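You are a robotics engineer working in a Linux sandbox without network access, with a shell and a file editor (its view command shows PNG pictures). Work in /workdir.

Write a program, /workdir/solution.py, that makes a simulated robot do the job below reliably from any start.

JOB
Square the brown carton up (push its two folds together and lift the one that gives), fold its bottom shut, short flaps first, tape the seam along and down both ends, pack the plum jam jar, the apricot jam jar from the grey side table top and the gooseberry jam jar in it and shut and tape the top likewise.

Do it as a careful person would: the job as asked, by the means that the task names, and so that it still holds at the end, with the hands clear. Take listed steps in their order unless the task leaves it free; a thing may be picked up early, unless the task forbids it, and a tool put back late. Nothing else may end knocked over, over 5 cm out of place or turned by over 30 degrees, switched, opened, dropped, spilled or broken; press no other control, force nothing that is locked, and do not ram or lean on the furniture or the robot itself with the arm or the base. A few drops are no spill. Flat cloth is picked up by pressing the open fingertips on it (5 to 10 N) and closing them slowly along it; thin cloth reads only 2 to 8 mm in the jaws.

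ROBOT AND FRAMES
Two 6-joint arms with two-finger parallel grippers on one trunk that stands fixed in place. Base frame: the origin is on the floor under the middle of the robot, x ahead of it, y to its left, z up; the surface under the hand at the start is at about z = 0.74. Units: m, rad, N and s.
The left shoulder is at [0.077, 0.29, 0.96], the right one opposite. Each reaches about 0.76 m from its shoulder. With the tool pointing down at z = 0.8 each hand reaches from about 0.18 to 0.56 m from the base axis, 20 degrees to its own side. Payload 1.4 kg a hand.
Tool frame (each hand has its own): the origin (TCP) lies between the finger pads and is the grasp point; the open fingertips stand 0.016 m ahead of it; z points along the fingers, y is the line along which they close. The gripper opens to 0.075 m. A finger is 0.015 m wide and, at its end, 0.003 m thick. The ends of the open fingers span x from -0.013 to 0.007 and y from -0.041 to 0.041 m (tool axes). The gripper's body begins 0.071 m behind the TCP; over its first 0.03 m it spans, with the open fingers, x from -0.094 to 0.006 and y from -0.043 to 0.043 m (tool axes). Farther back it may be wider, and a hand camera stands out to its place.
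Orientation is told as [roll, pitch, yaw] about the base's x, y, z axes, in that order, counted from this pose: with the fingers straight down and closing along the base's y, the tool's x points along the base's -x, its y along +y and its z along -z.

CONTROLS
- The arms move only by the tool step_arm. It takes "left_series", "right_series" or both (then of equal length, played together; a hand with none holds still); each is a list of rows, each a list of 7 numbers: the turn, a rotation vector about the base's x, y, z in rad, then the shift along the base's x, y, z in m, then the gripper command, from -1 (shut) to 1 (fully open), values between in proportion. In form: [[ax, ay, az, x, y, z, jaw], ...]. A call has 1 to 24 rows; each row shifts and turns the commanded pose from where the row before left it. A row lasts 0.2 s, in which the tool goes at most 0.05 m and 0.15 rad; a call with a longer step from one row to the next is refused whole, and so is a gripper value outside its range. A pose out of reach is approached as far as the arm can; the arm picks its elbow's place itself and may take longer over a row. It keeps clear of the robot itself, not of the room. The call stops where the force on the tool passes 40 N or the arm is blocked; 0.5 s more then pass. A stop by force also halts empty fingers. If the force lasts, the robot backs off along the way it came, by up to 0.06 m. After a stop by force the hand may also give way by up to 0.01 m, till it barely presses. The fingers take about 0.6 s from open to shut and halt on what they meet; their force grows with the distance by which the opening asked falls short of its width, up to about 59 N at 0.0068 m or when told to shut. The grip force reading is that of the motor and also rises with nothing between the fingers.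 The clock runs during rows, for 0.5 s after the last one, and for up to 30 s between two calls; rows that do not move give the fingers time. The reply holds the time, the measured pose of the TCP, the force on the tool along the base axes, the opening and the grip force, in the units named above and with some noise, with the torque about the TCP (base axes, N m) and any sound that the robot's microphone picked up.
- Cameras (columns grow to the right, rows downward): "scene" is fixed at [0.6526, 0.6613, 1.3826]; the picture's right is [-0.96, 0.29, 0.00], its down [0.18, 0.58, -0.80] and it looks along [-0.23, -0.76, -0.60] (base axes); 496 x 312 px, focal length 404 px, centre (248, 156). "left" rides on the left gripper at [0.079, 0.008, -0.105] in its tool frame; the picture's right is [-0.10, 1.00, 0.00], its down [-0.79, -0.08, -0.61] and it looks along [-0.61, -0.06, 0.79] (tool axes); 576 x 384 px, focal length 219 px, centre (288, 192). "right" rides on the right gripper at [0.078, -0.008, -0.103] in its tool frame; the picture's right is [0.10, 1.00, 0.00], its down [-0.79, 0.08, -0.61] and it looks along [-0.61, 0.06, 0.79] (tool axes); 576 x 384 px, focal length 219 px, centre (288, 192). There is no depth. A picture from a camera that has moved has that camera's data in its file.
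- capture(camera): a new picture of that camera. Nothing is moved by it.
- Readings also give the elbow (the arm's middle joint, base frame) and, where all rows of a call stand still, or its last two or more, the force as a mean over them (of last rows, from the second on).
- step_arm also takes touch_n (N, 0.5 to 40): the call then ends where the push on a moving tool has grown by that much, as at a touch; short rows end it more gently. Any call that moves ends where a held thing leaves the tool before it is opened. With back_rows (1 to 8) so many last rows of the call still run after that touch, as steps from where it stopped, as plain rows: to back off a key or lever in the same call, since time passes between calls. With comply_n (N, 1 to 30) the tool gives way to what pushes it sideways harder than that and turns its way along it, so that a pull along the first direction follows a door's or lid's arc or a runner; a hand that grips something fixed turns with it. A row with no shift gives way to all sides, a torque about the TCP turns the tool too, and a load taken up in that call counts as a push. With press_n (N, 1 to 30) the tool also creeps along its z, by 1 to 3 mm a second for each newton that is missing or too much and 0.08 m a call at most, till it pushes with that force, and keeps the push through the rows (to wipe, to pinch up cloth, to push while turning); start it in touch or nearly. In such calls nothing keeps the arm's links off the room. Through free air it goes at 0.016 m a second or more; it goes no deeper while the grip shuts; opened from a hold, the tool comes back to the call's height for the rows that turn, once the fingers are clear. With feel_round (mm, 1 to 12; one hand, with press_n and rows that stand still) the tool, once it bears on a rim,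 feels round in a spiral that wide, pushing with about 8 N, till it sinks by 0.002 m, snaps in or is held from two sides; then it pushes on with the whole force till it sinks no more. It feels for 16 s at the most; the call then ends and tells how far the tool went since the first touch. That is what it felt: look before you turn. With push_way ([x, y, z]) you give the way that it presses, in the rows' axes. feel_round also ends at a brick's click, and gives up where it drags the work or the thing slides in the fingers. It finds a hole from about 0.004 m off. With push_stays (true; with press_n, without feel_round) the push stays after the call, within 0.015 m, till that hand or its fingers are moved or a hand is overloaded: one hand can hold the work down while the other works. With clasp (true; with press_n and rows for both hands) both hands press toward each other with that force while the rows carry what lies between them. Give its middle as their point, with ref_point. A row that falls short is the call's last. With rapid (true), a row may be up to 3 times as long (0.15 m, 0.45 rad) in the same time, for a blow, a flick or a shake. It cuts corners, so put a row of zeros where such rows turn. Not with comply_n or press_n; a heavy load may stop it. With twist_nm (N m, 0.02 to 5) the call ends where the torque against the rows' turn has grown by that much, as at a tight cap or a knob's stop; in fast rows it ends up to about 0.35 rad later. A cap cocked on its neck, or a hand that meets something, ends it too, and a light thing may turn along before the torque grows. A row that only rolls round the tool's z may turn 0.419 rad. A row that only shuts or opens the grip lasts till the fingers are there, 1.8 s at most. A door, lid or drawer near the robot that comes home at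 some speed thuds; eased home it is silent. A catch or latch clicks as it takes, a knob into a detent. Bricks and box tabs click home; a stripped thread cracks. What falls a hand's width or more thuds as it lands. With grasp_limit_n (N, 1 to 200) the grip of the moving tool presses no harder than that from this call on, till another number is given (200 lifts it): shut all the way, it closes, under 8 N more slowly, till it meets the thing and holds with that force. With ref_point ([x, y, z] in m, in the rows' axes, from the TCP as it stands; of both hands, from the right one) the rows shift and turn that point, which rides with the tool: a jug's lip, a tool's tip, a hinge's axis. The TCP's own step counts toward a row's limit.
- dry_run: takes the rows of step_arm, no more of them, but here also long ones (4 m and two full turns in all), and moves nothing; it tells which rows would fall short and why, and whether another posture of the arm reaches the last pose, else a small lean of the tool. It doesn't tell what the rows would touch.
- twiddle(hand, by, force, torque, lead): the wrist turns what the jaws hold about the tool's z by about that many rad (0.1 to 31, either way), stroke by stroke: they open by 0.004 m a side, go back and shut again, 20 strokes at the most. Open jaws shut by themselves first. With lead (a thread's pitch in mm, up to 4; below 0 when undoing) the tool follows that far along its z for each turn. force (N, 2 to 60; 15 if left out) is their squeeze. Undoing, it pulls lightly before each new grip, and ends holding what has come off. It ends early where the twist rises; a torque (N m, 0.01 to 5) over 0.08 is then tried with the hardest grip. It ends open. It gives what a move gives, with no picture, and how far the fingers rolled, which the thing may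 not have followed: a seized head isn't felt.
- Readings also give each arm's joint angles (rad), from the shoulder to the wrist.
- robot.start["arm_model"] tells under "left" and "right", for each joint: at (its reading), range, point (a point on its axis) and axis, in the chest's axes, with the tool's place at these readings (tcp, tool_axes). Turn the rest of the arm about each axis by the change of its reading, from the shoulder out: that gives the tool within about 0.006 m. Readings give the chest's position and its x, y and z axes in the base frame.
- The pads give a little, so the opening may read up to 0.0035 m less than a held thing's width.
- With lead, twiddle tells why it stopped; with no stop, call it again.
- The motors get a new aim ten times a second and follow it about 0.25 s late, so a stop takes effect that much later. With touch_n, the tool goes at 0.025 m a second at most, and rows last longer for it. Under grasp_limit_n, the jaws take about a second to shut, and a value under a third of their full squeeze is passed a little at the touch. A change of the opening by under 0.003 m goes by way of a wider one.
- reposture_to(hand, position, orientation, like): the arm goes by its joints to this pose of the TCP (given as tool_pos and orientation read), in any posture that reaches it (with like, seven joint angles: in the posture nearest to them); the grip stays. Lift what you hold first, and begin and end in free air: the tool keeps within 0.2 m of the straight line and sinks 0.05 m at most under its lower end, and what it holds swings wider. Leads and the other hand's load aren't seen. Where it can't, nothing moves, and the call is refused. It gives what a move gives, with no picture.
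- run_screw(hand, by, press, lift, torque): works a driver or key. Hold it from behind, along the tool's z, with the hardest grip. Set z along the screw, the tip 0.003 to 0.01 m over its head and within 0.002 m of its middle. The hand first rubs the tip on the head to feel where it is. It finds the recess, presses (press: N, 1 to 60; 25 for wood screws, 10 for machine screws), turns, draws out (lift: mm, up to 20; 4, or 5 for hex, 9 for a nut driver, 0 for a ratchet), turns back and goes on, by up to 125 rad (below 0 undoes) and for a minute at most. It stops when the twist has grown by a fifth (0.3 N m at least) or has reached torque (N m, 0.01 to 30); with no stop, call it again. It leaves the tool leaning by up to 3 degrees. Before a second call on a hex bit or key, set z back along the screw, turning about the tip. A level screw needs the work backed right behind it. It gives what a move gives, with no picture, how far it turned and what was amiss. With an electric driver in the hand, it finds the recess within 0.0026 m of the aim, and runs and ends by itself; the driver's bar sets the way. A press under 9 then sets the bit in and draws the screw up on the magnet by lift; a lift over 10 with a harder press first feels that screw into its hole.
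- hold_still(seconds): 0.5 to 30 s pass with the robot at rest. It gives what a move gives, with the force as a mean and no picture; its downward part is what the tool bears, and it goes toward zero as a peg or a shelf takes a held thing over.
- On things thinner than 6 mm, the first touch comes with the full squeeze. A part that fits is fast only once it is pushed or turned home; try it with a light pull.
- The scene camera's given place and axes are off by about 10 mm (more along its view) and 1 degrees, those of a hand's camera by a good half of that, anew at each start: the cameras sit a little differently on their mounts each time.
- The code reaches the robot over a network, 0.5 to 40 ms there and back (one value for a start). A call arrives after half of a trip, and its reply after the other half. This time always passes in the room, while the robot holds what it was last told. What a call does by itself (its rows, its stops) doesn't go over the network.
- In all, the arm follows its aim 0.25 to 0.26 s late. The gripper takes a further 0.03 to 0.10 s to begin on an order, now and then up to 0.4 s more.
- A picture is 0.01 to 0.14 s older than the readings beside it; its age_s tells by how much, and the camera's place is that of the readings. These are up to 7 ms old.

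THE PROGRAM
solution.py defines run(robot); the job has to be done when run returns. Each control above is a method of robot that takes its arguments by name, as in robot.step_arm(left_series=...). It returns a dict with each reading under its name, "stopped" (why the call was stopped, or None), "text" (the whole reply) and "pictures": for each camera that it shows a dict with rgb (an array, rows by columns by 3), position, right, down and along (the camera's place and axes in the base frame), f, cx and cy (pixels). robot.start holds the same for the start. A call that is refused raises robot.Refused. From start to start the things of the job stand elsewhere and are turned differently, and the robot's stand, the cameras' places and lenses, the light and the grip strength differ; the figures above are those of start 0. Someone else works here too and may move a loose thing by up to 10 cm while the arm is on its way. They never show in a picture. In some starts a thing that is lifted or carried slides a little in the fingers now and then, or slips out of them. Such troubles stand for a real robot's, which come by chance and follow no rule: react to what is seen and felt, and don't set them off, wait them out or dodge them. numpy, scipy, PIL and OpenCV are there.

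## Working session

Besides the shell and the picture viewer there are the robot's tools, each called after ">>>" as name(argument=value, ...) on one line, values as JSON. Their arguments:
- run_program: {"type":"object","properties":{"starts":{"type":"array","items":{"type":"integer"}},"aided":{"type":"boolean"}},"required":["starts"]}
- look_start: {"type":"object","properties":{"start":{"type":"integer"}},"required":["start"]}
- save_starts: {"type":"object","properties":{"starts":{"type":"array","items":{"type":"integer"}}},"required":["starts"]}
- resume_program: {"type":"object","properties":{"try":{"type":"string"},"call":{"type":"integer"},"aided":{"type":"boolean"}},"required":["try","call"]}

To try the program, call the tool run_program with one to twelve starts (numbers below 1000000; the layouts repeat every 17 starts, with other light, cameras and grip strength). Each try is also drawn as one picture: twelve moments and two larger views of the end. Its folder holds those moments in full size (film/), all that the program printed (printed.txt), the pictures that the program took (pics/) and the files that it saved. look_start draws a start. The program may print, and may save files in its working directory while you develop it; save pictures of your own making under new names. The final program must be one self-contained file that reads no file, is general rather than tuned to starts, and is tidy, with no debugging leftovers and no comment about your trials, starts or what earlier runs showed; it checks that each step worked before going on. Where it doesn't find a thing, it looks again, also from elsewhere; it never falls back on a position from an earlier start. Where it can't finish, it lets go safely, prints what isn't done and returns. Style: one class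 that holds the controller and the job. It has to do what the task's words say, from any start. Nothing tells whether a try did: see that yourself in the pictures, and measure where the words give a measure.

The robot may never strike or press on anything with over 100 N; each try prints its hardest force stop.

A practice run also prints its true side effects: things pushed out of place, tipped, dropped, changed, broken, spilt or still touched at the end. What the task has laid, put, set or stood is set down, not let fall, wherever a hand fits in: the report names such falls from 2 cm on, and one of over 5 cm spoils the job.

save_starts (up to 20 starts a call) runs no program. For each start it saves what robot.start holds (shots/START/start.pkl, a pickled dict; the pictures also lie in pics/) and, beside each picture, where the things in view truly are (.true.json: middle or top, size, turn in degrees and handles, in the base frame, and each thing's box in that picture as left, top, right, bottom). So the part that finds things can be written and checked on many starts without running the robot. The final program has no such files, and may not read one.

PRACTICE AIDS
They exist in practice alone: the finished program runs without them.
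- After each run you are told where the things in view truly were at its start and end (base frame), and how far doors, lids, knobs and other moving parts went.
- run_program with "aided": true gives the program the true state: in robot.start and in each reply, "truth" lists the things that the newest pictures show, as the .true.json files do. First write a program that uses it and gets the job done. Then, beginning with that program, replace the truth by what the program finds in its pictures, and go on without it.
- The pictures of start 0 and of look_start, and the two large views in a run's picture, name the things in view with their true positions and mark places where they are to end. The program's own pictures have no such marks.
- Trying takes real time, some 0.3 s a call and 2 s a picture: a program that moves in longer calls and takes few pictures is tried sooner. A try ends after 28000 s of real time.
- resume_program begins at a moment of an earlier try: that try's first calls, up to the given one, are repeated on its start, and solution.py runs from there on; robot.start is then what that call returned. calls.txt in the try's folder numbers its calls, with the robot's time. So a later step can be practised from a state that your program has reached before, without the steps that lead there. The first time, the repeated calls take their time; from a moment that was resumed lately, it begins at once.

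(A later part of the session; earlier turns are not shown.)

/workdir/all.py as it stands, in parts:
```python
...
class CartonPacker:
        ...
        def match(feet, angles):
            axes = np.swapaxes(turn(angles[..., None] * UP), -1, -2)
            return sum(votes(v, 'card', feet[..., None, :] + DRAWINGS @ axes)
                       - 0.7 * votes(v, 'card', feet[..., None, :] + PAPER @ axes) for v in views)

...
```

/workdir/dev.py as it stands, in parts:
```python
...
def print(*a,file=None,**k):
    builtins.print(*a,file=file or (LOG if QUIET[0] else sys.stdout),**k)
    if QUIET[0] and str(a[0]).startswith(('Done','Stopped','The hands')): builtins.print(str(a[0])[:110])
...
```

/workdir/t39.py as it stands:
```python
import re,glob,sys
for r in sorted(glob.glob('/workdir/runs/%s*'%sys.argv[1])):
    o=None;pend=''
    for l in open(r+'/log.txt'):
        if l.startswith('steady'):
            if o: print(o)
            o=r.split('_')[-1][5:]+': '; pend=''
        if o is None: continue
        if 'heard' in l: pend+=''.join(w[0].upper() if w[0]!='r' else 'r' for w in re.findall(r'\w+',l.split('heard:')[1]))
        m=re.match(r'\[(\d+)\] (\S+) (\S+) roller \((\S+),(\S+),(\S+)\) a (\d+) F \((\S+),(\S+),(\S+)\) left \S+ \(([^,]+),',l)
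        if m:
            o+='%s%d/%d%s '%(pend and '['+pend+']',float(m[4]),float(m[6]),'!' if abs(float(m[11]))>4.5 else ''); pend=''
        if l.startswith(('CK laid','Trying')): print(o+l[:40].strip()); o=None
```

```bash
cd /workdir && python t39.py 076 | cut -c1-260 | sed 's/^\([0-9]*: \).* -3[0-9]\/[0-9]* /\1/' ; echo; python t39.py 079 | sed 's/^\([0-9]*: \).* -3[0-9]\/[0-9]* /\1/' | cut -c1-200; grep -h "^steady" runs/079*/log.txt | sort | uniq -c
```

```text
0: -121/-49 [r]-113/-46 [r]-107/0 [r]-90/19 -88/21 -85/12 [rr]-31/12 [rrrrrr]80/11 [r]94/12 93/13 119/10 118/-13 [r]100/-11 [r]97/-57 [S]100/-52 108/-54 137/-29 CK laid call 362 t 685 cpu 51
0: -120/-48 [r]-110/-47 [rr]-94/12 -73/19 -73/22 -70/11 [rrr]-30/11 [rrrrrrr]82/11 94/11 95/12 124/10 121/-10 [r]108/-15 [rSr]108/-56 [S]112/-52 118/-53 152/-30 CK laid call 701 t 1279 cpu 76
1: Trying again: the gun slipped out of the
1: -122/-51 -111/-50 [rr]-111/1 [r]-93/17 -93/18 -92/13 [rr]-33/14 [rS]77/14! [r]91/14! 86/17! 119/11! 120/-14! 107/-11 [r]100/-61 [S]104/-50 113/-52! 140/-32! CK laid call 520 t 910 cpu 63
1: -121/-53 -109/-48 [rr]-109/-2 -96/18 -92/19 [r]-92/15 [rr]-37/16 [rrrrrrr]79/15! [r]93/15! 89/18! 120/12 120/-16 [r]110/-13 [SrS]105/-59 107/-47 115/-49 146/-32 CK laid call 621 t 1087 cpu 70
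13: -117/-48 -110/-49 [rr]-108/-2 -89/17 -90/20 [r]-89/15 [rr]-30/15 [rrrrrr]82/14 [r]92/14 92/17 120/16 121/-10 [r]108/-11 [r]108/-55 [S]110/-47 120/-52 150/-28 CK laid call 574 t 1122 cpu 68
13: -118/-49 -111/-51 [rr]-110/0 -94/18 -93/20 [r]-91/15 [rr]-32/15 [rrrrrrr]84/14 92/14 92/17 122/16 121/-9 [r]107/-13 [r]107/-56 [S]109/-48 116/-49 150/-27 CK laid call 681 t 1315 cpu 76
14: -119/-51 -111/-51 [rr]-111/-4 -95/17 -91/17 [r]-92/14 [rr]-35/14 [rrrrrr]77/14 [r]93/14 89/17 120/12 119/-14 [r]104/-11 [r]104/-58 [S]106/-47 115/-53 148/-30 CK laid call 360 t 690 cpu 49
15: [Sr]82/15 [r]91/15 89/16 120/13 120/-12 [r]106/-11 [rSr]97/-54 [S]99/-51 108/-55 138/-30 CK laid call 397 t 736 cpu 54
15: -118/-52 -112/-49 [rr]-111/-3 -93/15 -92/18 [r]-91/11 [rr]-31/12 [rrrrrrr]83/12 [r]91/12 90/14 123/10 121/-12 [r]104/-12 [r]105/-59 [S]108/-51 115/-55 147/-31 CK laid call 505 t 930 cpu 65
15: -120/-50 -114/-50 [rr]-113/-3 [r]-88/15 -87/18 -88/13 [rrr]-31/12 [rrrrrrr]85/12 94/12 97/14 123/10 121/-12 [r]102/-11 [r]102/-57 [S]105/-51 112/-52 146/-31 CK laid call 607 t 1114 cpu 76
15: -121/-53 [r]-115/-47 [rr]-110/3 -92/14 -91/16 [r]-92/9 [rrr]-35/9 [rrrrrrr]77/10 93/10 90/12 118/5 118/-15 [r]106/-12 [rSr]106/-58 [S]109/-54 117/-55 145/-32 CK laid call 945 t 1716 cpu 107
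15: -122/-55 [r]-113/-48 [r]-113/-2 [r]-94/13 -94/16 -94/10 [rrr]-35/10 [rrrrrrr]77/10 95/10 92/12 118/3 117/-17 [r]106/-16 [rSr]107/-59 [S]110/-53 117/-55 147/-33 CK laid call 1052 t 1910 cpu 118
16: -119/-53 -109/-50 [rr]-108/-3 [r]-89/16 -89/17 -90/12 [rr]-35/13 [rrrrrrr]81/13 [r]91/12 87/15 119/9 120/-14 [r]106/-11 [r]107/-57 [S]108/-49 117/-53 146/-32 CK laid call 365 t 713 cpu 50
16: Trying again: the gun slipped out of the
16: -119/-51 -112/-48 [rr]-111/-1 [r]-91/17 -92/19 [r]-91/13 [rrr]-31/14 [rrrrrrr]83/13 94/13 96/16 123/12 123/-11 [r]103/-12 [r]103/-55 [S]105/-50 114/-54 148/-30 CK laid call 532 t 1001 cpu 66
5: -121/-51 -114/-50 [rr]-112/-5 -100/18 -94/18 [r]-96/15 [rr]-36/14 [rrrrrrr]80/14 [r]94/14 93/15 120/11 120/-14 [r]103/-11 [r]103/-58 [S]106/-49 115/-54 145/-31 CK laid call 428 t 773 cpu 55
7: -117/-50 -109/-50 [rr]-107/-4 -88/16 -85/17 [r]-84/11 [rr]-31/11 [rrrrrr]83/10 [r]91/11 91/12 120/9 121/-14 [r]108/-12 [r]108/-58 [S]111/-52 119/-55 150/-31 CK laid call 388 t 727 cpu 55
7: -117/-50 -110/-48 [rr]-104/-4 -85/18 -84/18 [r]-83/11 [rr]-31/11 [rrrrrr]82/10 [r]93/10 93/12 121/11 120/-12 [r]108/-12 [r]108/-57 [S]111/-53 120/-55 150/-31 CK laid call 489 t 909 cpu 67
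7: -117/-50 -110/-51 [rr]-106/-4 [r]-87/16 -87/17 -87/11 [rrr]-32/11 [rrrrrrr]85/10 92/11 95/13 121/10 122/-13 [r]110/-11 [r]109/-58 [S]112/-52 120/-54 153/-32 CK laid call 598 t 1102 cpu 77
7: -115/-52 -108/-52 [rr]-105/-6 -86/15 -85/16 [r]-86/12 [rr]-32/12 [rrrrrrr]84/11 [r]93/11 94/13 122/6 123/-15 [r]111/-12 [r]112/-58 [S]115/-51 123/-54 155/-31 CK laid call 704 t 1290 cpu 88

19: -119/-52 -105/-51 [rr]-105/-2 -89/16 -89/18 [r]-89/12 [rr]-33/13 [rrrrrrr]79/12 [r]92/12 89/17 122/9 124/-15 [r]107/-12 [r]108/-45 107/-58 [S]110/-50 120/-55 153/-33 CK laid call 360 t 682 cpu 46
19: -121/-52 [r]-109/-49 [Srr]-109/0 [r]-93/18 -92/18 -90/11 [rr]-31/12 [rrrrrrr]76/11! [r]93/12! 88/16! 119/12! 120/-13! [r]109/-15! [r]109/-44! [Sr]109/-58! [S]112/-50! 121/-53! 152/-30! Trying agai
19: -123/-51 [r]-107/-49 [Srr]-107/-1 -90/16 -90/18 [r]-88/12 [rr]-32/13 [rrrrrrr]76/12! [r]92/12! 87/16! 121/10! 119/-14! [r]112/-15! [r]112/-43! [Sr]111/-58! [S]115/-49! 124/-52! 153/-30! Trying aga
20: -120/-50 -106/-46 [rr]-104/-2 -92/19 -86/18 [r]-84/12 [rr]-35/12 [rrrrrr]82/12 [r]91/12 90/14 119/9 120/-14 [r]108/-13 [r]108/-41 108/-57 [S]111/-50 119/-52 150/-32 CK laid call 382 t 708 cpu 47
20: -120/-51 -110/-51 [rr]-109/-3 -91/15 -92/18 [r]-92/13 [rr]-37/14 [rrrrrrr]80/13 [r]94/13 93/15 119/11 120/-14 [r]110/-13 [r]110/-43 109/-57 [S]113/-49 120/-52 150/-32 CK laid call 499 t 909 cpu 56
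20: -119/-51 -111/-50 [rr]-111/-2 [r]-92/18 -91/18 -91/16 [rr]-40/17 [rrrrrrr]82/15 [r]93/15 93/18 120/16 122/-15 [r]112/-11 [r]111/-43 111/-54 [S]111/-46 119/-53 153/-32 CK laid call 620 t 1113 cpu 6
20: -121/-51 [rSr]-112/-49 [r]-113/-2 [r]-94/15 -95/18 -94/11 [rr]-35/11 [rrrrrrr]79/11 [r]94/11 91/12 118/8 117/-14 [r]110/-15 [r]110/-41 [Sr]110/-57 [S]113/-51 118/-52 150/-30 CK laid call 969 t 171
20: -122/-50 [r]-112/-48 [r]-113/-2 [r]-93/15 -96/17 -94/11 [rr]-35/11 [rrrrrrr]78/11 [r]93/11 90/14 117/8 117/-13 [r]111/-14 [r]111/-41 [Sr]110/-56 [S]114/-52 120/-53 149/-30 CK laid call 1088 t 1919
21: -120/-52 -110/-50 [rr]-110/-1 [r]-92/17 -91/19 -88/12 [rr]-30/13 [rrrrrrr]79/14 [r]92/14 89/17 123/11 121/-12 [r]102/-12 [r]103/-42 102/-56 [S]106/-49 114/-53 147/-30 CK laid call 388 t 731 cpu 51
21: -120/-49 -112/-48 [rr]-112/0 -98/19 -93/20 [r]-92/15 [rr]-30/15 [rrrrrr]80/16 [r]93/16 91/19 123/14 122/-12 [r]107/-11 [r]103/-43 102/-56 [S]104/-46 114/-52 145/-31 CK laid call 505 t 932 cpu 63
21: -122/-52 [r]-111/-49 [Srr]-111/1 -95/15 -95/19 [r]-94/12 [rr]-33/12 [rrrrrr]77/13! [r]95/14! 91/17! 119/10! 117/-14! [r]106/-13 [rSr]106/-44 106/-57 [S]110/-49 118/-51! 147/-30! Trying again: the 
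21: -122/-53 [r]-109/-48 [Srr]-109/-1 [r]-96/17 -94/16 -92/13 [rrr]-33/13 [rrrrrr]77/14! [r]92/15! 86/18! 119/11! 119/-12! [r]109/-15 [r]109/-41 [Sr]109/-56 [S]112/-48 122/-53! 148/-30! Trying again: 
22: -119/-53 [r]-110/-48 [r]-107/-4 [r]-86/15 -88/19 -88/9 [rr]-34/9 [rrrrrrr]80/10 [r]93/10 92/11 121/5 120/-14 [r]102/-9 [r]102/-40 102/-54 [S]105/-53 112/-55 145/-31 CK laid call 411 t 766 cpu 56
23: -119/-48 -111/-49 [rr]-103/-3 -89/14 -81/18 [r]-81/10 [rr]-30/10 [rrrrrrr]83/11 92/11 92/12 121/10 120/-12 [r]106/-12 [r]106/-42 106/-54 [S]102/-55 115/-58 148/-31 CK laid call 516 t 939 cpu 60
25: -122/-51 [r]-112/-48 [r]-112/-2 -91/17 -94/19 [r]-92/11 [rr]-32/11 [rrrrrrr]77/11 [r]94/11 92/14 120/9 121/-13 [r]100/-11 [r]100/-42 100/-55 [S]76/-55! 105/-57 141/-32 CK laid call 391 t 730 cpu 5
25: -130/-43 [r]-113/-48 Trying again: the right arm does not rea
25: -29/11 [rrrrrrr]80/10 [r]92/10 87/13 117/11 117/-13 [r]110/-20 [r]107/-44 107/-58 [S]108/-51 115/-54 147/-30 Trying again: the tape was cut on the wa
27: -117/-51 -106/-52 [rr]-106/-4 [r]-84/17 -86/18 -85/11 [rr]-34/12 [rrrrrrr]81/13 [r]93/13 92/14 121/10 120/-12 [r]110/-10 [r]110/-41 110/-54 [S]113/-50 120/-54 151/-31 CK laid call 378 t 690 cpu 43
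28: -121/-53 -116/-49 [rr]-116/-2 -107/17 -101/17 [r]-100/13 [rrr]-32/13 [rrrrrrr]77/12 105/-10 105/4 122/10 120/-15 [r]100/-13 [r]101/-43 100/-55 [S]56/-62 106/-59! 143/-32! CK laid call 390 t 723 cp
28: Trying again: a move was cut short: stop
29: -121/-52 -113/-47 [rr]-113/1 -94/14 -94/16 -92/11 [rrr]-30/11 [rrrrrrr]79/12 94/12 92/15 121/6 121/-17 [r]103/-12 [r]103/-42 [S]88/-55 95/-52 105/-55 130/-34 CK laid call 557 t 1003 cpu 79
29: -119/-53 [r]-110/-47 [Srr]-110/-2 -93/14 -93/17 [r]-92/11 [rr]-33/11 [rrrrrrr]78/12 [r]91/13 89/15 120/8 119/-16 [r]108/-13 [rSr]108/-45 108/-60 [S]112/-51 123/-57 151/-34 Trying again: the tape w
29: -121/-55 [r]-110/-50 [Srr]-110/0 [r]-91/14 -90/16 -89/11 [rr]-30/11 [rrrrrrr]78/12 [r]94/12 92/15 122/5 121/-17 [r]108/-12 [r]108/-45 [Sr]108/-58 [S]112/-51 122/-55 150/-34 Trying again: the tape 
31: -120/-52 -109/-48 [rr]-109/-1 [r]-88/17 -88/18 -89/12 [rr]-31/13 [rrrrrrr]77/13 [r]92/13 87/16 122/9 121/-14 [r]105/-12 [r]105/-43 105/-54 [S]106/-50 117/-54 147/-31 CK laid call 384 t 716 cpu 50
31: -118/-50 [rSr]-110/-49 [rr]-105/6 -83/18 -85/20 -82/10 [rr]-30/11 [rrrrr]79/11! [r]92/11 88/14! 121/12 119/-11 [r]106/-13 [r]107/-40 [Sr]107/-57 [S]110/-51 118/-54 148/-27 CK laid call 894 t 1540 
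33: -120/-52 -109/-49 [rr]-109/-4 -88/16 -90/17 [r]-91/11 [rr]-36/12 [rrrrrrr]78/14 [r]91/15 86/17 117/9 118/-15 [r]107/-9 [r]107/-40 107/-54 [S]109/-46 118/-51 146/-31 CK laid call 404 t 752 cpu 52
33: -120/-51 [r]-108/-47 [rr]-86/8 -67/16 -69/20 [r]-66/8 [r]-33/8 [rrrrrr]77/11 [r]92/11 87/14 118/7 118/-13 [r]108/-11 [r]108/-41 107/-56 [S]109/-50 118/-53 147/-32 CK laid call 517 t 947 cpu 61
33: -120/-50 [r]-109/-48 [r]-108/-2 [r]-89/18 -90/18 -89/9 [rrr]-34/11 [rrrrrr]77/13 [r]93/13 89/15 117/10 117/-13 [r]110/-13 [r]110/-39 108/-55 [S]110/-47 117/-51 147/-31 CK laid call 637 t 1156 cpu 
33: -118/-50 [r]-111/-46 [rr]-69/7 -50/19 -50/20 [r]-48/7 [r]-31/8 [rrrrrrr]78/10 [r]93/10 91/12 119/7 118/-11 [r]107/-13 [r]107/-40 [Sr]107/-59 [S]111/-52 118/-53 147/-30 CK laid call 975 t 1759 cpu 
      5 steady (0.300,1.100,-1.571,0.075,0.083)
      3 steady (0.400,0.900,-1.571,0.075,0.093)
      3 steady (0.400,1.000,-1.571,0.075,0.087)
      6 steady (0.400,1.100,-1.571,0.075,0.081)
      9 steady (0.500,1.100,-1.571,0.075,0.079)
      1 steady (0.600,0.700,-1.571,0.075,0.096)
      2 steady (0.600,0.900,-1.571,0.075,0.087)
      1 steady (0.700,0.800,-1.571,0.075,0.088)
      3 steady (0.700,1.000,-1.571,0.075,0.078)
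```

```bash
cd /workdir && cat > t42.py <<'E'
import re,glob,sys
for r in sorted(glob.glob('/workdir/runs/%s*'%sys.argv[1])):
    L=open(r+'/log.txt').read().split('\n'); on=False; o=None; packed=False
    for i,l in enumerate(L):
        if l.startswith('CK packed'): packed=True
        if not packed and len(sys.argv)<3: continue
        if l.startswith('CK overfolded'):
            tr=[x for x in L[max(i-12,0):i] if 'truth' in x]
            o=r.split('_')[-1][5:]+'@'+l.split()[3]+' '+(tr[-1].split('open')[1] if tr else '')+' :'; last=None
        if o is None: continue
        m=re.match(r'\s+(\d+) ([lr]) (-?\d+)>(-?\d+)',l)
        if m and (m[1],m[2])!=last: last=(m[1],m[2]); n=0
        if m: n+=1
        if m and n==2: o+=' %s%s'%(m[2],m[3])
        if l.startswith('press'): o+=' P'+f'{[round(float(x),1) for x in l.split()[1:]]}'.replace(' ','')
        if l.startswith('stroke'): o+=' '+l.split()[1][0]+l.split()[-1]
        if l.startswith(('CK long','!')):
            print(o,'=>',l[:50] if l[0]=='!' else 'ok', [x for x in L[i:i+3] if '| F' in x][:1] if l[0]=='!' else [x.split('open')[1] for x in L[i-3:i] if 'truth' in x][-1:]); o=None
E
python t42.py 079 | cut -c1-260
```

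```text
19@577  87.2 fb:89 lb:89 bb:90 rb:89 lt:51 rt:93 : l(0.0,-0.8,-1.0) r(0.5,-0.4,1.0) P[0.1,0.5,0.0] r42 r58 r66 => !612 a move was cut short: stopped in row 5 (left  ['     bb:90 bt:11 fb:90 lb:89 lt:94 lw:87 rb:89 rt:92 | F (19,-1,-26) -41.0 90 ']
19@702  87.2 fb:90 lb:89 bb:89 rb:89 lt:65 bt:7 rt:93 : l(0.0,-0.8,-1.0) r(0.5,-0.4,1.0) P[0.1,0.5,0.0] r6 r33 l0 l69 => ok [' 87.3 fb:90 lb:89 bb:90 rb:89 ft:90 lt:90 bt:90 rt:92']
19@840  87.3 fb:89 lb:89 bb:89 rb:89 ft:90 lt:90 bt:90 rt:92 : l(0.0,-0.8,-1.0) r(0.6,-0.2,1.0) l0 l6 l18 l25 l40 l48 l62 l69 => ok [' 87.3 fb:89 lb:89 bb:89 rb:89 ft:90 lt:90 bt:90 rt:92']
19@956  87.3 fb:89 lb:89 bb:89 rb:89 ft:90 lt:89 bt:90 rt:92 : l(0.0,-0.8,-1.0) r(0.6,-0.2,1.0) l0 l6 l18 l25 l40 l48 l62 => ok [' 87.3 fb:89 lb:89 bb:89 rb:89 ft:90 lt:90 bt:90 rt:92']
20@854  87.3 fb:90 lb:88 bb:90 rb:90 lt:52 rt:90 : l(0.0,-0.8,-1.0) r(0.5,-0.3,1.0) P[0.6,0.5,-0.5] l33 => ok [' 87.3 fb:90 lb:88 bb:90 rb:89 ft:89 lt:90 bt:90 rt:90']
20@990  87.2 fb:88 lb:88 bb:89 rb:88 ft:90 lt:89 bt:90 rt:90 : l(0.0,-0.8,-1.0) r(0.6,-0.2,1.0) l6 l18 l33 l40 l48 l62 l76 => ok [' 87.2 fb:88 lb:88 bb:89 rb:88 ft:90 lt:90 bt:90 rt:89']
21@736  87.2 fb:90 lb:90 bb:90 rb:89 lt:92 rt:45 : l(0.0,-0.8,-1.0) r(0.5,-0.4,1.0) P[0.1,0.5,0.0] r18 r33 r42 r50 r58 => !770 a flap does not give @strokes<fold_long<shut_ ['     bb:90 fb:90 ft:3 lb:90 lt:92 rb:89 rt:109 | F (-32,0,30) 143.0 90 ']
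21@859  87.2 fb:89 lb:88 bb:89 rb:87 ft:3 lt:92 rt:65 : l(0.0,-0.8,-1.0) r(0.5,-0.4,1.0) P[0.1,0.5,0.0] l33 => ok [' 87.3 fb:90 lb:88 bb:90 rb:87 ft:90 lt:92 bt:90 rt:90']
21@1005  87.3 fb:89 lb:88 bb:89 rb:87 ft:90 lt:92 bt:90 rt:90 : l(0.0,-0.8,-1.0) r(0.6,-0.2,1.0) l0 l6 l25 l40 l62 l76 => ok [' 87.3 fb:89 lb:88 bb:89 rb:87 ft:90 lt:92 bt:90 rt:90']
21@1119  87.3 fb:89 lb:88 bb:89 rb:87 ft:90 lt:91 bt:90 rt:89 : l(0.0,-0.8,-1.0) r(0.6,-0.2,1.0) l0 l6 l18 l25 l33 l40 l48 l62 => ok [' 87.3 fb:89 lb:88 bb:89 rb:87 ft:90 lt:91 bt:90 rt:90']
23@808  87.2 fb:90 lb:89 bb:90 rb:92 lt:49 rt:92 : l(0.0,-0.8,-1.0) r(0.5,-0.4,1.0) P[0.1,0.5,0.0] r33 r50 r77 => !845 the carton is not where it was @confirm<confi ['     bb:90 bt:-28 fb:90 lb:89 lt:65 lw:87 rb:92 rt:88 | F (28,0,-58) -44.0 90 ']
23@934  87.2 fb:89 lb:89 bb:89 rb:92 lt:65 bt:-14 rt:93 : l(0.0,-0.8,-1.0) r(0.5,-0.4,-1.0) P[0.3,0.5,-0.5] r42 r58 => !965 a flap does not give @strokes<fold_long<shut_ ['     bb:90 bt:6 fb:90 lb:89 lt:109 lw:87 rb:92 rt:90 | F (30,0,-20) -37.0 90 ']
23@980  87.3 fb:90 lb:90 bb:90 rb:92 lt:65 bt:6 rt:90 : l(0.0,-0.8,-1.0) r(0.5,-0.2,1.0) l0 l18 => !1001 a flap does not give @strokes<fold_long<shut ['     bb:90 bt:6 fb:90 lt:65 lw:87 rb:92 rt:90 | F (6,0,2) -36.0 90 ']
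23@1090  88.2 fb:89 lb:89 bb:89 rb:92 lt:65 bt:6 rt:92 : l(0.0,-0.8,-1.0) r(0.5,-0.4,1.0) P[0.1,0.5,0.0] r0 r33 r42 l62 => !1151 a flap does not give @strokes<fold_long<shut ['     bb:90 bt:90 fb:90 ft:35 lt:90 lw:88 rb:91 rt:92 | F (0,0,-3) -44.0 90 ']
27@640  87.2 fb:90 lb:89 bb:90 rb:90 lt:51 rt:90 : l(0.0,-0.8,-1.0) r(0.5,-0.3,1.0) P[0.6,0.5,-0.5] r18 r33 r50 => !674 a flap does not give @strokes<fold_long<shut_ ['     bb:90 bt:5 fb:90 lt:109 lw:87 rb:90 rt:90 | F (21,0,-19) -38.0 90 ']
27@766  87.2 fb:90 lb:89 bb:90 rb:90 lt:65 bt:3 rt:92 : l(0.0,-0.8,-1.0) r(0.5,-0.3,1.0) P[0.6,0.5,-0.5] r58 r66 => !798 a flap does not give @strokes<fold_long<shut_ ['     bb:90 bt:64 fb:90 ft:-2 lt:109 lw:87 rb:90 rt:92 | F (1,0,2) -50.0 90 ']
27@813  87.3 fb:90 lb:90 bb:90 rb:90 lt:82 bt:39 rt:92 : l(0.0,-0.8,-1.0) r(0.5,-0.2,1.0) l0 l6 l33 l40 l42 => !849 a flap does not give @strokes<fold_long<shut_ ['     bt:38 fb:90 ft:-2 lt:82 lw:87 rb:90 rt:92 | F (3,0,37) -40.0 90 ']
27@865  87.4 fb:90 lb:90 bb:90 rb:90 lt:82 bt:38 rt:92 : l(0.0,-0.8,-1.0) r(0.5,-0.2,1.0) l6 l33 l40 l42 l55 l62 l76 => ok [' 87.5 fb:90 lb:89 bb:90 rb:90 ft:3 lt:109 bt:38 rt:92']
29@781  87.4 fb:90 lb:88 bb:90 rb:90 lt:52 rt:92 : l(0.0,-0.8,-1.0) r(0.5,-0.4,1.0) P[0.1,0.5,0.0] r50 r66 l76 => !839 a flap does not give @strokes<fold_long<shut_ ['     bb:90 bt:90 fb:90 ft:44 lb:89 lt:90 lw:87 rb:90 rt:92 | F (2,0,0) -45.0 90 ']
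29@854  87.4 fb:90 lb:88 bb:90 rb:90 ft:44 lt:88 bt:53 rt:92 : l(0.0,-0.8,-1.0) r(0.5,-0.2,1.0) l0 l6 l40 l62 l76 => ok [' 87.4 fb:90 lb:88 bb:90 rb:90 ft:90 lt:90 bt:90 rt:92']
29@962  87.4 fb:90 lb:88 bb:90 rb:90 ft:90 lt:90 bt:90 rt:92 : l(0.0,-0.8,-1.0) r(0.6,-0.2,1.0) l6 l18 l33 l48 l62 l76 => ok [' 87.4 fb:90 lb:88 bb:90 rb:90 ft:90 lt:90 bt:90 rt:89']
29@1089  87.4 fb:90 lb:88 bb:90 rb:90 ft:90 lt:89 bt:90 rt:92 : l(0.0,-0.8,-1.0) r(0.6,-0.2,1.0) l6 l18 l33 l48 l62 l69 => ok [' 87.4 fb:90 lb:88 bb:90 rb:90 ft:90 lt:90 bt:90 rt:92']
31@609  87.2 fb:90 lb:89 bb:90 rb:90 lt:92 rt:54 : l(0.0,-0.8,-1.0) r(0.5,-0.4,1.0) P[0.1,0.5,0.0] r42 r58 => !640 a move was cut short: stopped in row 4 (left  ['     bb:90 fb:90 ft:10 lb:89 lt:90 rb:89 rt:97 | F (2,0,20) 142.0 90 ']
31@655  87.2 fb:90 lb:89 bb:89 rb:90 ft:8 lt:90 rt:55 : l(0.0,-0.8,-1.0) r(0.5,-0.2,1.0) l0 l18 => !677 a flap does not give @strokes<fold_long<shut_ ['     bb:89 fb:90 ft:8 lb:89 lt:90 lw:87 rt:55 | F (0,0,-1) 144.0 90 ']
31@770  87.3 fb:89 lb:89 bb:89 rb:90 ft:6 lt:91 rt:65 : l(0.0,-0.8,-1.0) r(0.5,-0.4,1.0) P[0.1,0.5,0.0] r6 r33 r42 l6 l33 l42 l42 l62 => ok [' 87.3 fb:90 lb:89 bb:90 rb:90 ft:90 lt:91 bt:90 rt:90']
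33@865  87.2 fb:90 lb:89 bb:90 rb:90 lt:52 rt:88 : l(0.0,-0.8,-1.0) r(0.5,-0.3,1.0) P[0.6,0.5,-0.5] l33 => ok [' 87.2 fb:90 lb:90 bb:90 rb:90 ft:90 lt:90 bt:90 rt:90']
```

```bash
cd /workdir && for a in "27 640" "21 736" "20 854"; do set -- $a; echo == $1; grep -A42 "CK overfolded call $2" runs/079_start$1/log.txt | cut -c1-150 | awk '/^Trying|^CK long/{exit} {print}'; done
```

```text
== 27
CK overfolded call 640 t 1140 cpu 65
stroke left ('front', 'top') (0.0,-0.8,-1.0)
stroke right ('back', 'top') (0.5,-0.3,1.0)
press 0.5999999999999999 0.5 -0.5235987755982988
[644] |l tip(59.0,33.3,56.7) e(8.5,-3.5,4.9) r2 F(-0.8,-12.6,1.7) w0.0
     confirm the carton right 37281 0.01
    1 r 0>0(1,0,-1)(0.0,0.0,0.0)
    2 r 6>6(1,0,0)(0.1,0.0,-0.1)
    3 r 12>12(0,0,0)(0.3,0.0,-0.2)
    4 r 18>28(-7,-5,-10)(0.2,-0.1,-0.2)
    4 r 18>27(-7,-5,-10)(-0.3,-0.6,-1.3)
    4 r 18>25(-6,-4,-7)(-0.8,-1.1,-2.2)
    4 r 18>23(-4,-2,-5)(-1.3,-1.5,-2.9)
    5 r 25>24(0,3,0)(-1.6,-2.0,-3.3)
    6 r 33>28(3,8,5)(-1.5,-2.0,-3.2)
    6 r 33>29(3,7,4)(-1.4,-1.2,-2.7)
    6 r 33>29(3,7,3)(-1.1,-0.4,-2.5)
    6 r 33>30(3,7,3)(-0.9,0.4,-2.3)
    7 r 42>37(1,3,4)(-0.6,0.8,-2.3)
    8 r 50>41(2,4,9)(-0.6,0.8,-1.7)
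    8 r 50>41(1,4,8)(-0.9,1.2,0.3)
    8 r 50>42(2,2,7)(-1.1,1.5,2.2)
    8 r 50>43(2,2,7)(-1.1,1.7,3.8)
    8 r 50>44(2,1,6)(-1.2,1.8,5.3)
    8 r 50>44(2,1,5)(-1.2,1.9,6.5)
   [673] STOP stopped in row 5 (right hand): the held thing left the tool; the commanded pose is now the measured one
== 21
CK overfolded call 736 t 1331 cpu 82
stroke left ('back', 'top') (0.0,-0.8,-1.0)
stroke right ('front', 'top') (0.5,-0.4,1.0)
press 0.14999999999999997 0.5 0.0
[740] |l tip(-51.1,30.2,84.5) e(5.6,-6.8,-11.5) r2 F(-2.5,-11.1,-0.9) w0.0
     confirm the carton right 34278 0.03
    1 r 0>3(-2,0,-3)(0.0,0.0,0.0)
    2 r 6>9(-2,-1,-4)(-0.2,-0.1,-0.3)
    3 r 12>12(-3,0,-1)(-0.4,-0.1,-0.6)
    4 r 18>25(-4,-4,-8)(-0.8,-0.3,-0.6)
    4 r 18>24(-4,-4,-7)(-1.0,-0.6,-1.4)
    4 r 18>24(-3,-3,-6)(-1.2,-0.9,-2.2)
    5 r 25>25(-1,2,0)(-1.4,-1.4,-2.7)
    6 r 33>28(1,9,4)(-1.5,-1.5,-2.7)
    6 r 33>29(1,8,3)(-1.5,-0.7,-2.2)
    6 r 33>30(1,7,3)(-1.5,0.0,-1.8)
    7 r 42>35(2,8,6)(-1.4,0.5,-1.7)
    7 r 42>39(2,2,2)(-1.6,1.1,-0.4)
    8 r 50>44(2,3,5)(-1.5,1.2,-0.2)
    8 r 50>45(2,3,5)(-1.6,1.5,0.9)
    8 r 50>45(2,3,5)(-1.7,1.8,2.0)
    8 r 50>45(2,3,4)(-1.7,2.0,3.0)
    9 r 58>49(4,0,8)(-1.8,2.8,3.7)
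    9 r 58>50(4,1,8)(-1.7,3.0,5.5)
    9 r 58>50(4,0,7)(-1.6,3.2,7.2)
    9 r 58>50(4,0,7)(-1.3,2.9,7.7)
    9 r 58>50(4,0,7)(-1.0,2.6,7.8)
    9 r 58>50(4,0,7)(-0.8,2.4,7.9)
   [769] STOP stopped in row 5 (right hand): the held thing left the tool; the commanded pose is now the measured one
== 20
CK overfolded call 854 t 1519 cpu 86
stroke left ('front', 'top') (0.0,-0.8,-1.0)
stroke right ('back', 'top') (0.5,-0.3,1.0)
press 0.5999999999999999 0.5 -0.5235987755982988
[858] |l tip(59.9,32.1,55.4) e(9.5,-4.8,3.6) r3 F(-2.1,-14.7,1.8) w0.0
     confirm the carton right 40047 0.01
    1 r 0>1(0,1,-2)(0.0,0.0,0.0)
    2 r 6>9(-1,1,-3)(0.1,0.2,-0.2)
    3 r 12>12(-1,1,-1)(0.1,0.4,-0.7)
    4 r 18>18(-1,1,0)(0.1,0.4,-0.9)
    5 r 25>24(0,1,1)(0.1,0.4,-1.0)
    6 r 33>32(0,1,1)(0.0,0.3,-0.9)
    7 r 42>40(0,1,1)(-0.1,0.2,-0.8)
    8 r 50>51(0,1,-1)(-0.2,0.2,-0.6)
    9 r 58>58(0,2,0)(-0.2,0.2,-0.9)
    10 r 66>67(0,2,-2)(-0.2,0.3,-1.0)
    11 r 77>78(0,3,-2)(-0.2,0.2,-1.4)
    12 r 88>91(0,3,-4)(-0.2,0.1,-1.7)
     confirm the carton left 28280 0.04
    1 l 0>4(1,0,-5)(0.0,0.0,0.0)
    2 l 6>12(1,-1,-6)(0.1,0.0,-0.4)
    3 l 12>15(1,-1,-3)(0.3,-0.1,-0.9)
    4 l 18>18(1,-1,-1)(0.3,-0.3,-1.2)
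    5 l 25>21(0,-1,3)(0.4,-0.5,-1.2)
    6 l 33>25(1,1,8)(0.2,-0.8,-0.8)
    6 l 33>26(0,0,6)(-0.1,-0.8,-0.1)
    6 l 33>29(0,-1,3)(-0.4,-1.0,0.5)
    7 l 40>40(0,-2,0)(-0.6,-1.0,1.0)
    8 l 42>44(0,-2,-2)(-0.8,-1.1,1.0)
    9 l 42>46(0,-2,-4)(-0.8,-1.3,0.9)
    10 l 43>46(0,-2,-3)(-0.6,-1.4,0.5)
    11 l 48>49(-1,-1,-2)(-0.5,-1.5,0.3)
    12 l 55>56(-1,-1,-1)(-0.6,-1.6,0.4)
    13 l 62>64(-2,4,-3)(-0.7,-1.6,0.6)
    14 l 69>71(-2,5,-2)(-0.7,-1.3,0.5)
    15 l 76>77(-3,7,-1)(-0.7,-0.9,0.5)
    16 l 83>83(-2,6,-1)(-1.0,-0.3,0.6)
[909] |l tip(70.9,51.4,65.7) e(5.9,-4.3,-6.3) r2 F(-1.3,-10.4,1.1) w25.9 |r tip(2.4,47.1,89.5) e(-1.1,-6.2,-2.4) r1 F(0.4,-15.9,-2.6) w0.0
steep 0.44999999999639245
[911] |l tip(69.7,48.9,65.3) e(4.6,-6.9,-6.7) r2 F(-1.2,-14.3,0.9) w25.9
     fit 0.952
[918]      carton True moved (-3,1,0) y (0.00,0.00,1.00) open 87.4 fb:88 lb:88 bb:89 rb:88 ft:90 lt:88 bt:89 rt:89
     truth 11 res 1.3 moved (1,-3,-1) (0.0,0.0,-1.1) open 87.3 fb:90 lb:88 bb:90 rb:89 ft:89 lt:90 bt:90 rt:90
```

```bash
cd /workdir && for a in "29 781" "23 1090"; do set -- $a; echo == $1; grep -A75 "CK overfolded call $2" runs/079_start$1/log.txt | cut -c1-150 | awk '/^Trying|^CK long/{exit} {print}' | tail -n 16; done; for a in "19 577" "23 808"; do set -- $a; echo == $1; grep -A75 "CK overfolded call $2" runs/079_start$1/log.txt | cut -c1-150 | awk '/^Trying|^CK long/{exit} {print}' | tail -n 14; done; grep -n "^[A-Z_, ]* = " src/a_geometry.py src/b_things.py | cut -d: -f3- | cut -c1-150; grep -n "def hand_balls" -A22 src/a_geometry.py
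```

```text
== 29
    5 l 25>21(0,1,4)(0.9,0.5,-1.2)
    6 l 33>29(0,1,4)(0.9,0.6,-0.9)
    7 l 40>39(0,1,0)(0.9,0.6,-0.6)
    8 l 42>42(0,1,-1)(0.9,0.7,-0.7)
    9 l 42>43(0,1,-1)(1.0,0.8,-0.8)
    10 l 43>43(0,1,0)(1.2,0.9,-1.0)
    11 l 48>48(0,1,-1)(1.2,0.9,-1.1)
    12 l 55>54(0,1,0)(1.5,0.9,-1.4)
    13 l 62>62(0,1,-1)(1.5,0.9,-1.5)
    14 l 69>74(-4,1,-5)(1.6,0.8,-1.8)
    15 l 76>81(-6,0,-6)(1.7,0.7,-2.4)
    15 l 76>82(-6,0,-7)(1.3,0.6,-2.7)
    15 l 76>83(-6,0,-7)(1.0,0.6,-3.2)
    15 l 76>82(-6,0,-7)(0.9,0.5,-3.8)
    15 l 76>83(-5,0,-7)(0.8,0.5,-4.4)
    15 l 76>82(-5,0,-7)(0.7,0.5,-5.0)
== 23
     bb:90 bt:90 fb:90 ft:35 lt:90 lw:88 rb:91 rt:92 | F (0,0,-3) -44.0 90 
found:70 gun:102 placed:280 opened:334 squared:334 standing:353 short:382 overfolded:428 long:464 half:488 edge:495 down:503 laid:516 taped:523 flippe
!583 the plum slipped out of the fingers @travel<move_jar<fetch_jar<pack_jar
 
!611 the plum jar has been moved @take_jar<move_jar<fetch_jar<pack_jar
 plum:665 apricot:705 gooseberry:740 
!741 a move was cut short: out of reach @travel<look_at<seek<refind_carton
 packed:752 short:783 overfolded:808 
!845 the carton is not where it was @confirm<confirm_carton<straddle<fold_long<shut_and_tape
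 short:909 overfolded:934 
!965 a flap does not give @strokes<fold_long<shut_and_tape
 overfolded:980 
!1001 a flap does not give @strokes<fold_long<shut_and_tape
 short:1066 overfolded:1090 
!1151 a flap does not give @strokes<fold_long<shut_and_tape
 cpu 108
== 19
    9 r 58>48(2,8,9)(0.1,3.3,0.5)
    9 r 58>53(4,0,5)(-0.4,4.4,3.1)
    9 r 58>53(4,0,5)(-0.2,4.5,4.1)
    9 r 58>53(3,0,4)(0.0,4.7,5.1)
    10 r 66>55(4,3,10)(0.2,5.6,5.3)
    10 r 66>55(4,3,10)(0.0,5.3,6.4)
    10 r 66>56(4,3,10)(-0.1,4.7,6.8)
    10 r 66>56(4,3,10)(-0.2,4.3,7.1)
    10 r 66>56(4,4,10)(-0.3,4.0,7.3)
    10 r 66>56(4,3,10)(-0.3,3.7,7.4)
   [611] STOP stopped in row 5 (right hand): the held thing left the tool; the commanded pose is now the measured one
   [612] STOP stopped in row 5 (left hand): the arm was blocked (hand on something outside); the commanded pose is now the measured one
      gaps left {'carton': -9, 'arm': 7} (0.76,0.62,1.63,0.29,1.55,0.10)
      gaps right {'carton': 6, 'arm': 7} (0.22,0.42,1.71,0.84,1.08,1.04)
== 23
    8 r 50>48(-3,8,1)(-1.0,0.2,0.8)
    8 r 50>49(-3,8,1)(-1.6,1.0,1.3)
    8 r 50>53(2,3,-3)(-2.2,1.7,1.7)
   [831] STOP stopped in row 2 (right hand): the held thing left the tool; the commanded pose is now the measured one
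    9 r 58>62(5,-1,-5)(-1.8,2.1,0.5)
    10 r 66>65(4,1,0)(-0.8,1.5,-1.4)
   [834] STOP stopped in row 3 (right hand): the held thing left the tool; the commanded pose is now the measured one
    11 r 77>85(-3,2,-9)(-0.2,1.1,-1.9)
    11 r 77>85(-2,2,-9)(-0.1,0.8,-3.7)
    11 r 77>85(-2,2,-8)(0.1,0.5,-5.5)
    11 r 77>84(-1,2,-8)(0.2,0.1,-7.2)
    11 r 77>82(0,2,-5)(0.4,-0.2,-8.3)
    12 r 88>84(0,3,3)(0.5,-1.9,-8.1)
     confirm the carton left 28823 0.22
TABLE = 0.74
X, Y, UP = np.eye(3)
HANDS = ('left', 'right')
SIDE = {'left': -1.0, 'right': 1.0}
OTHER = {'left': 'right', 'right': 'left'}
UPPER, FORE, BEND, KNUCKLE = 0.264, 0.25224, 0.24017, 0.0739
WRIST_TO_TCP = vec(0.044, 0, 0.1663)
LIMITS = np.array([[-2.583, 3.019], [-1.536, 2.059], [0.035, 3.054],
STIFFNESS = vec(80, 80, 80, 10, 10, 10)
FRICTION = vec(0.003, 0.006, 0.004, 0.005, 0.004, 0.004)
TIP = vec(-0.003, 0, 0.016)
PADS_APART = 0.026
    R = np.stack([c * under + s * beside, c * beside - s * under, z], -1)
ERROR_MEAN = np.r_[np.zeros(12), 0.001, 0.0015, 0.009, 0.0, np.zeros(7)]
ERROR_SPREAD = np.r_[[0.04] * 6, [0.007] * 3, [0.01] * 3, 0.001, 0.002, 0.006, 0.015, [0.005] * 3, [0.01] * 3, 0.01]
LONG, SHORT, DEEP, CARD, FLAP = 0.2, 0.14, 0.096, 0.004, 0.07
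FLAT, SQUARE, SPRINGBACK = np.radians(2), np.radians(87.5), 0.57
WALLS = ('front', 'left', 'back', 'right')
ROLL, ROLLER, ROLLER_RADIUS = vec(0.035, 0.007, 0), vec(0.142, -0.05, 0), 0.012
GUN_BALLS = np.array([(*(ROLL + 0.028 * heading(a)), 0.031) for a in np.arange(6) * np.pi / 3]
GUN_GRIP, GUN_IN_TOOL = vec(-0.042, -0.018, -0.006), np.diag([1.0, -1, -1])
GUN_LEVEL = TABLE + 0.029
RED_PARTS = (disc(ROLL + 0.025 * UP, 0.037), np.transpose(grid((-0.152, -0.028), (-0.029, -0.007), (-0.016, 0.016))))
COUNTER, LEAFLET_WIDTH, LEAFLET_RISE = 0.9, 0.42, vec(0, 0.161, 0.265)
DRAWINGS = np.array([(x, *(s * unit(LEAFLET_RISE))[1:]) for x0, s0, w, h in (
PAPER = np.array([(x, *(s * unit(LEAFLET_RISE))[1:]) for x, s in product(np.linspace(-0.2, 0.2, 9), (0.016, 0.137, 0.284))])
JARS = ('plum', 'apricot', 'gooseberry')
JAR_RADIUS, JAR_HEIGHT, LID_RADIUS, LID_HEIGHT = 0.0255, 0.062, 0.024, 0.012
HOLDS = ((0.0, 0.045, 0), (0.4, 0.043, 0), (0.7, 0.04, 0), (0.9, 0.04, 0), (1.05, 0.045, 0.002),
SLOTS = ((0.068, 0.014, 0.0), (0.0, 0.014, 0.0), (0.041, -0.04, np.pi / 2))
COLOURS = {'card': (35, 72, 0.22), 'tape': (50, 76, 0.66), 'red': (-6, 22, 0.42), 'lid': (71, 87, 0.28),
197:def hand_balls(hand, width):
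198-    """Balls (x, y, z, radius in tool axes) that fill the hand, all but its fingertips."""
199-    balls = []
200-    for s in (-1, 1):
201-        for x, z, r in ((-0.001, -0.02, 0.005), (-0.018, -0.02, 0.005), (-0.002, -0.04, 0.007), (-0.004, -0.06, 0.01),
202-                        (-0.033, -0.048, 0.009), (-0.058, -0.064, 0.009), (-0.082, -0.07, 0.009)):
203-            balls.append((x, s * (width / 2 + r), z, r))
204-        for x in (-0.005, -0.044, -0.083):
205-            balls.append((x, s * max(0.034, width / 2 + 0.012), -0.086, 0.013))
206-    balls += [(x, 0, -0.086, 0.014) for x in (-0.005, -0.083)]
207-    balls += [(-0.044, 0, z, 0.032) for z in (-0.105, -0.135, -0.166, -0.195, -0.218)]
208-    balls += [(0.079, -0.008 * SIDE[hand], -0.104, 0.02), (0.045, 0, -0.12, 0.01), (0.01, 0, -0.125, 0.01)]
209-    return np.array(balls)
210-
211-
212-def box_distance(P, low, high):
213-    d = np.maximum(low - P, P - high)
214-    return np.linalg.norm(np.maximum(d, 0), axis=-1) + np.minimum(d.max(-1), 0)
215-
216-
217-def post_distance(P, middle, radius, top):
218-    d = np.stack([np.linalg.norm(P[..., :2] - middle[:2], axis=-1) - radius, P[..., 2] - top], -1)
219-    return np.linalg.norm(np.maximum(d, 0), axis=-1) + np.minimum(d.max(-1), 0)
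```

```bash
cd /workdir && cat src/g_jars.py
```

```text
    # ------------------------------------------------------------ the jars

    def note_jar(self, name, foot):
        self.jars[name] = foot
        self.obstacles[name] = lambda P: post_distance(P, foot, JAR_RADIUS, foot[2] + JAR_HEIGHT)

    def note_packed(self, name, foot):
        self.jars[name] = foot
        self.packed.add(name)
        del self.obstacles[name]

    def jar_grips(self, hand, feet, hold):
        """Poses over and round jars at some feet, with level jaws: the number of the foot, places, axes and cost."""
        tilt, height, short = hold
        k, askew = grid(np.arange(len(feet)), np.arange(-0.9, 0.91, 0.3) * (1 if tilt else 2))
        R = leaning(bearing(feet[k] - shoulder(hand)) + askew, tilt, 0)
        p = feet[k] - short * np.cross(R[:, :, 1], UP)
        return k, p[:, None] + (height + vec(0.055, 0))[:, None] * UP, R[:, None], 0.2 * np.abs(askew)

    def plan_take(self, hand, name, hold):
        _, p, R, cost = self.jar_grips(hand, self.jars[name][None], hold)
        score, i = self.best(hand, p, R, cost, 0.075, 0.012, ignore=[name, 'arm'])
        return score, None if i is None else (p[i], R[i, 0])

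    def take_jar(self, hand, name, hold):
        """Go for a jar, make sure from above that it still stands there, and lift it."""
        for _ in range(3):
            take = self.plan_take(hand, name, hold)[1]
            if take is None:
                break
            self.travel(hand, take[0][0], take[1], jaw=1.0)
            if self.refind_jar(name, hand) < 0.012:
                break
        take = self.plan_take(hand, name, hold)[1]
        if take is None:
            raise Slipped(f'the {name} jar has been moved')
        (above, around), R = take
        self.travel(hand, above, R)
        self.go(**{hand: [(around, R)]}, step=0.012)
        self.settle(hand, within=0.002)
        self.stay(5, jaws={hand: -1.0}); self.show(hand)
        if abs(self.width(hand) - 0.05) > 0.005:
            raise Slipped(f'the fingers missed the {name} jar')
        foot = (self.jars[name] - around) @ R
        middle = foot + JAR_HEIGHT / 2 * R[2]
        self.take_up(hand, name, 1.0, middle, foot, (*middle, 0.036))
        self.go(**{hand: [(above, R)]}, step=0.012); self.show(hand)

    def plan_move(self, name, spots, costs):
        """The best way to stand a jar on one of some spots, or None."""
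        plans = []
        for hand, hold in product(HANDS, HOLDS):
            score, take = self.plan_take(hand, name, hold)
            if take and len(spots):
                k, p, R, cost = self.jar_grips(hand, spots, hold)
                more, i = self.best(hand, p, R, cost + costs[k], 0.075, ignore=[name, 'arm'])
                if i is not None:
                    plans.append((score + more - 0.3 * hold[0] - 60 * hold[2], (name, hand, hold, spots[k[i]], p[i], R[i, 0])))
        return max(plans, key=lambda plan: plan[0], default=(0, None))[1]

    def move_jar(self, name, hand, hold, spot, places, R):
        above, around = places; print('move',name,hand,hold,f(self.jars[name],3),f(spot,3),'L',f((spot-self.leaflet[0])@self.leaflet[1],2))
        self.park(OTHER[hand])
        self.take_jar(hand, name, hold)
        self.travel(hand, above, R)
        self.go(**{hand: [(around, R)]}, step=0.008)
        self.release(hand, 0.075)
        self.note_jar(name, spot)
        self.go(**{hand: [(above, R)]})
        self.refind_jar(name, hand)

    def free_spots(self, name):
        """Places on the table where a jar has room."""
        origin, axes, low, high = self.strip
        spots = origin + np.transpose(grid(*(np.arange(a + 0.04, b - 0.03, 0.025) for a, b in zip(low, high)), [0.0])) @ axes.T
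        middles = spots + 0.03 * UP
        room = [distance(middles) for other, distance in self.obstacles.items() if other != name] + [self.carton_distance(middles)]
        return spots[np.min(room, 0) > 0.055]

    def plan_packing(self, slot):
        """How high to hold a jar, and poses that take it over the flaps and down into its slot."""
        (top, way), (along, aside, facing) = self.seam(), slot
        across = np.cross(way, UP)
        foot = vec(*top[:2], TABLE + 2 * CARD) + along * way + aside * across
        inside = foot + 0.3 * (vec(*top[:2], foot[2]) + 0.02 * way - foot)
        height, ease, askew = grid((0.056, 0.061, 0.066), (0.1, 0.2, 0.3), (-0.1, 0, 0.1))
        feet = np.array([inside + 0.177 * UP, inside + 0.13 * UP, inside + 0.09 * UP, foot + 0.045 * UP, foot])
        R = frame(-UP, x=turn((facing + askew)[:, None] * UP) @ way)[:, None]
        R = eased('right', feet, R, (ease[:, None] * vec(1, 0.4, 0, 0, 0))[..., None])
        p = feet + height[:, None, None] * R[..., 2] * -1
        i = self.choose('the inside of the carton', 'right', p, R, 30 * height + ease + np.abs(askew), 0.06, 0.008,
                        ignore=['arm'], flaps={(wall, 'top'): -0.03 for wall in WALLS})
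        return height[i], list(zip(p[i], R[i])), foot

    def in_reach(self, name):
        return any(self.plan_take(hand, name, hold)[1] for hand, hold in product(HANDS, HOLDS))

    def fetch_jar(self, name):
        """Stand a jar where the right hand can take it from straight above; first those that bar the way to it."""
        for other in sorted(set(JARS) & set(self.obstacles), key=lambda other: np.linalg.norm(self.jars[other] - self.jars[name])):
            if other != name and not self.in_reach(name) and self.in_reach(other):
                self.fetch_jar(other)
        spots = self.free_spots(name)
        reach = np.linalg.norm((spots - shoulder('right'))[:, :2], axis=1)
        spots = spots[(reach > 0.28) & (reach < 0.47)]
        tight = np.min([distance(spots + 0.03 * UP) for distance in (*self.obstacles.values(), self.carton_distance)], 0)
        plan = self.plan_move(name, spots, np.linalg.norm(spots - self.jars[name], axis=1) - 12 * np.minimum(tight, 0.1))
        if plan is None:
            raise Unfinished(f'the {name} jar is out of reach')
        self.move_jar(*plan)

    def pack_jar(self, name):
        if name in self.packed:
            return
        height, path, foot = self.plan_packing(SLOTS[len(self.packed)]); print('pack',name,height)
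        if np.linalg.norm((self.jars[name] - foot)[:2]) < 0.015:
            self.note_packed(name, foot)
            return
        if self.plan_take('right', name, (0.0, height, 0))[1] is None:
            self.fetch_jar(name)
        self.park('left')
        self.take_jar('right', name, (0.0, height, 0))
        self.travel('right', *path[0])
        self.settle('right', within=0.002)
        self.go(right=path[1:-1], step=0.01)
        self.settle('right', within=0.0015); self.show('right')
        self.go(right=path[-1:], step=0.007)
        if abs(self.width('right') - 0.05) > 0.005:
            raise Slipped(f'the {self.let_go("right")} slipped out of the fingers')
        self.release('right', 0.06)
        self.note_packed(name, foot)
        self.go(right=path[-2:0:-1], step=0.015)
```

```bash
cd /workdir && grep -n "^LIMITS" -A2 src/a_geometry.py; grep -A70 "CK overfolded call 276" runs/079_start26/log.txt | cut -c1-170 | awk '/^CK long/{exit} {print}' | grep -B6 -A4 -m1 STOP; ls runs/079_start26; tail -n 3 runs/079_start26/calls.txt | cut -c1-300; grep -n "^31[0-9]" runs/079_start26/calls.txt | cut -c1-250
```

```text
93:LIMITS = np.array([[-2.583, 3.019], [-1.536, 2.059], [0.035, 3.054],
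94-                   [-1.536, 1.536], [0.035, 3.107], [-2.059, 2.059]])
95-STIFFNESS = vec(80, 80, 80, 10, 10, 10)
    14 l 69>66(-2,-3,2)(-0.1,-0.4,0.0)
    15 l 76>71(-1,1,4)(-0.1,-0.6,0.2)
    16 l 83>74(-2,2,8)(0.1,-0.5,0.8)
    16 l 83>75(-2,2,8)(0.6,-0.3,1.8)
    16 l 83>77(-3,0,6)(1.1,-0.2,2.7)
    16 l 83>91(-1,-3,-8)(1.2,-0.2,3.3)
   [310] STOP stopped in row 4 (left hand): the arm was blocked (hand on something outside); the commanded pose is now the measured one
      gaps left {'carton': -1, 'arm': -7} (0.85,0.52,1.56,0.26,1.63,0.06)
      gaps right {'carton': 6, 'arm': -7} (0.17,0.18,1.96,0.56,1.18,1.04)
Trying again: a move was cut short: stopped in row 4 (left hand): the arm was blocked (hand on something outside); the commanded pose is now the measured one.
!310 a move was cut short: stopped in row 4 (left hand): the arm was blocke @fold_long<shut_and_tape
calls.txt
ck_127_220.9.pkl
ck_181_312.5.pkl
ck_202_359.4.pkl
ck_232_401.4.pkl
ck_276_514.8.pkl
ck_325_579.5.pkl
ck_381_644.3.pkl
ck_442_711.1.pkl
ck_71_143.0.pkl
ck_91_172.3.pkl
film
film.png
log.txt
pics
printed.txt
solution.py
view_0004.pkl
view_0007.pkl
view_0010.pkl
view_0013.pkl
view_0017.pkl
view_0020.pkl
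view_0023.pkl
view_0026.pkl
view_0032.pkl
view_0035.pkl
view_0038.pkl
view_0041.pkl
view_0044.pkl
view_0047.pkl
view_0050.pkl
view_0054.pkl
view_0057.pkl
view_0060.pkl
view_0063.pkl
view_0066.pkl
view_0069.pkl
view_0074.pkl
view_0080.pkl
view_0090.pkl
view_0096.pkl
view_0111.pkl
view_0115.pkl
view_0126.pkl
view_0130.pkl
view_0140.pkl
view_0177.pkl
view_0180.pkl
view_0187.pkl
view_0198.pkl
view_0201.pkl
view_0207.pkl
view_0228.pkl
view_0231.pkl
view_0249.pkl
view_0252.pkl
view_0269.pkl
view_0272.pkl
view_0275.pkl
view_0281.pkl
view_0311.pkl
view_0318.pkl
view_0321.pkl
view_0324.pkl
view_0329.pkl
view_0367.pkl
view_0374.pkl
view_0377.pkl
view_0380.pkl
view_0385.pkl
view_0428.pkl
view_0435.pkl
view_0438.pkl
view_0441.pkl
view_0446.pkl
view_0483.pkl
view_0490.pkl
488 769.1 s step_arm
489 772.5 s step_arm
490 772.5 s capture
310:310 557.3 s step_arm
311:311 557.3 s capture
312:312 558.5 s step_arm
313:313 560.0 s step_arm
314:314 562.5 s step_arm
315:315 564.3 s step_arm
316:316 567.9 s step_arm
317:317 568.6 s step_arm
318:318 568.6 s capture
319:319 572.7 s step_arm
```

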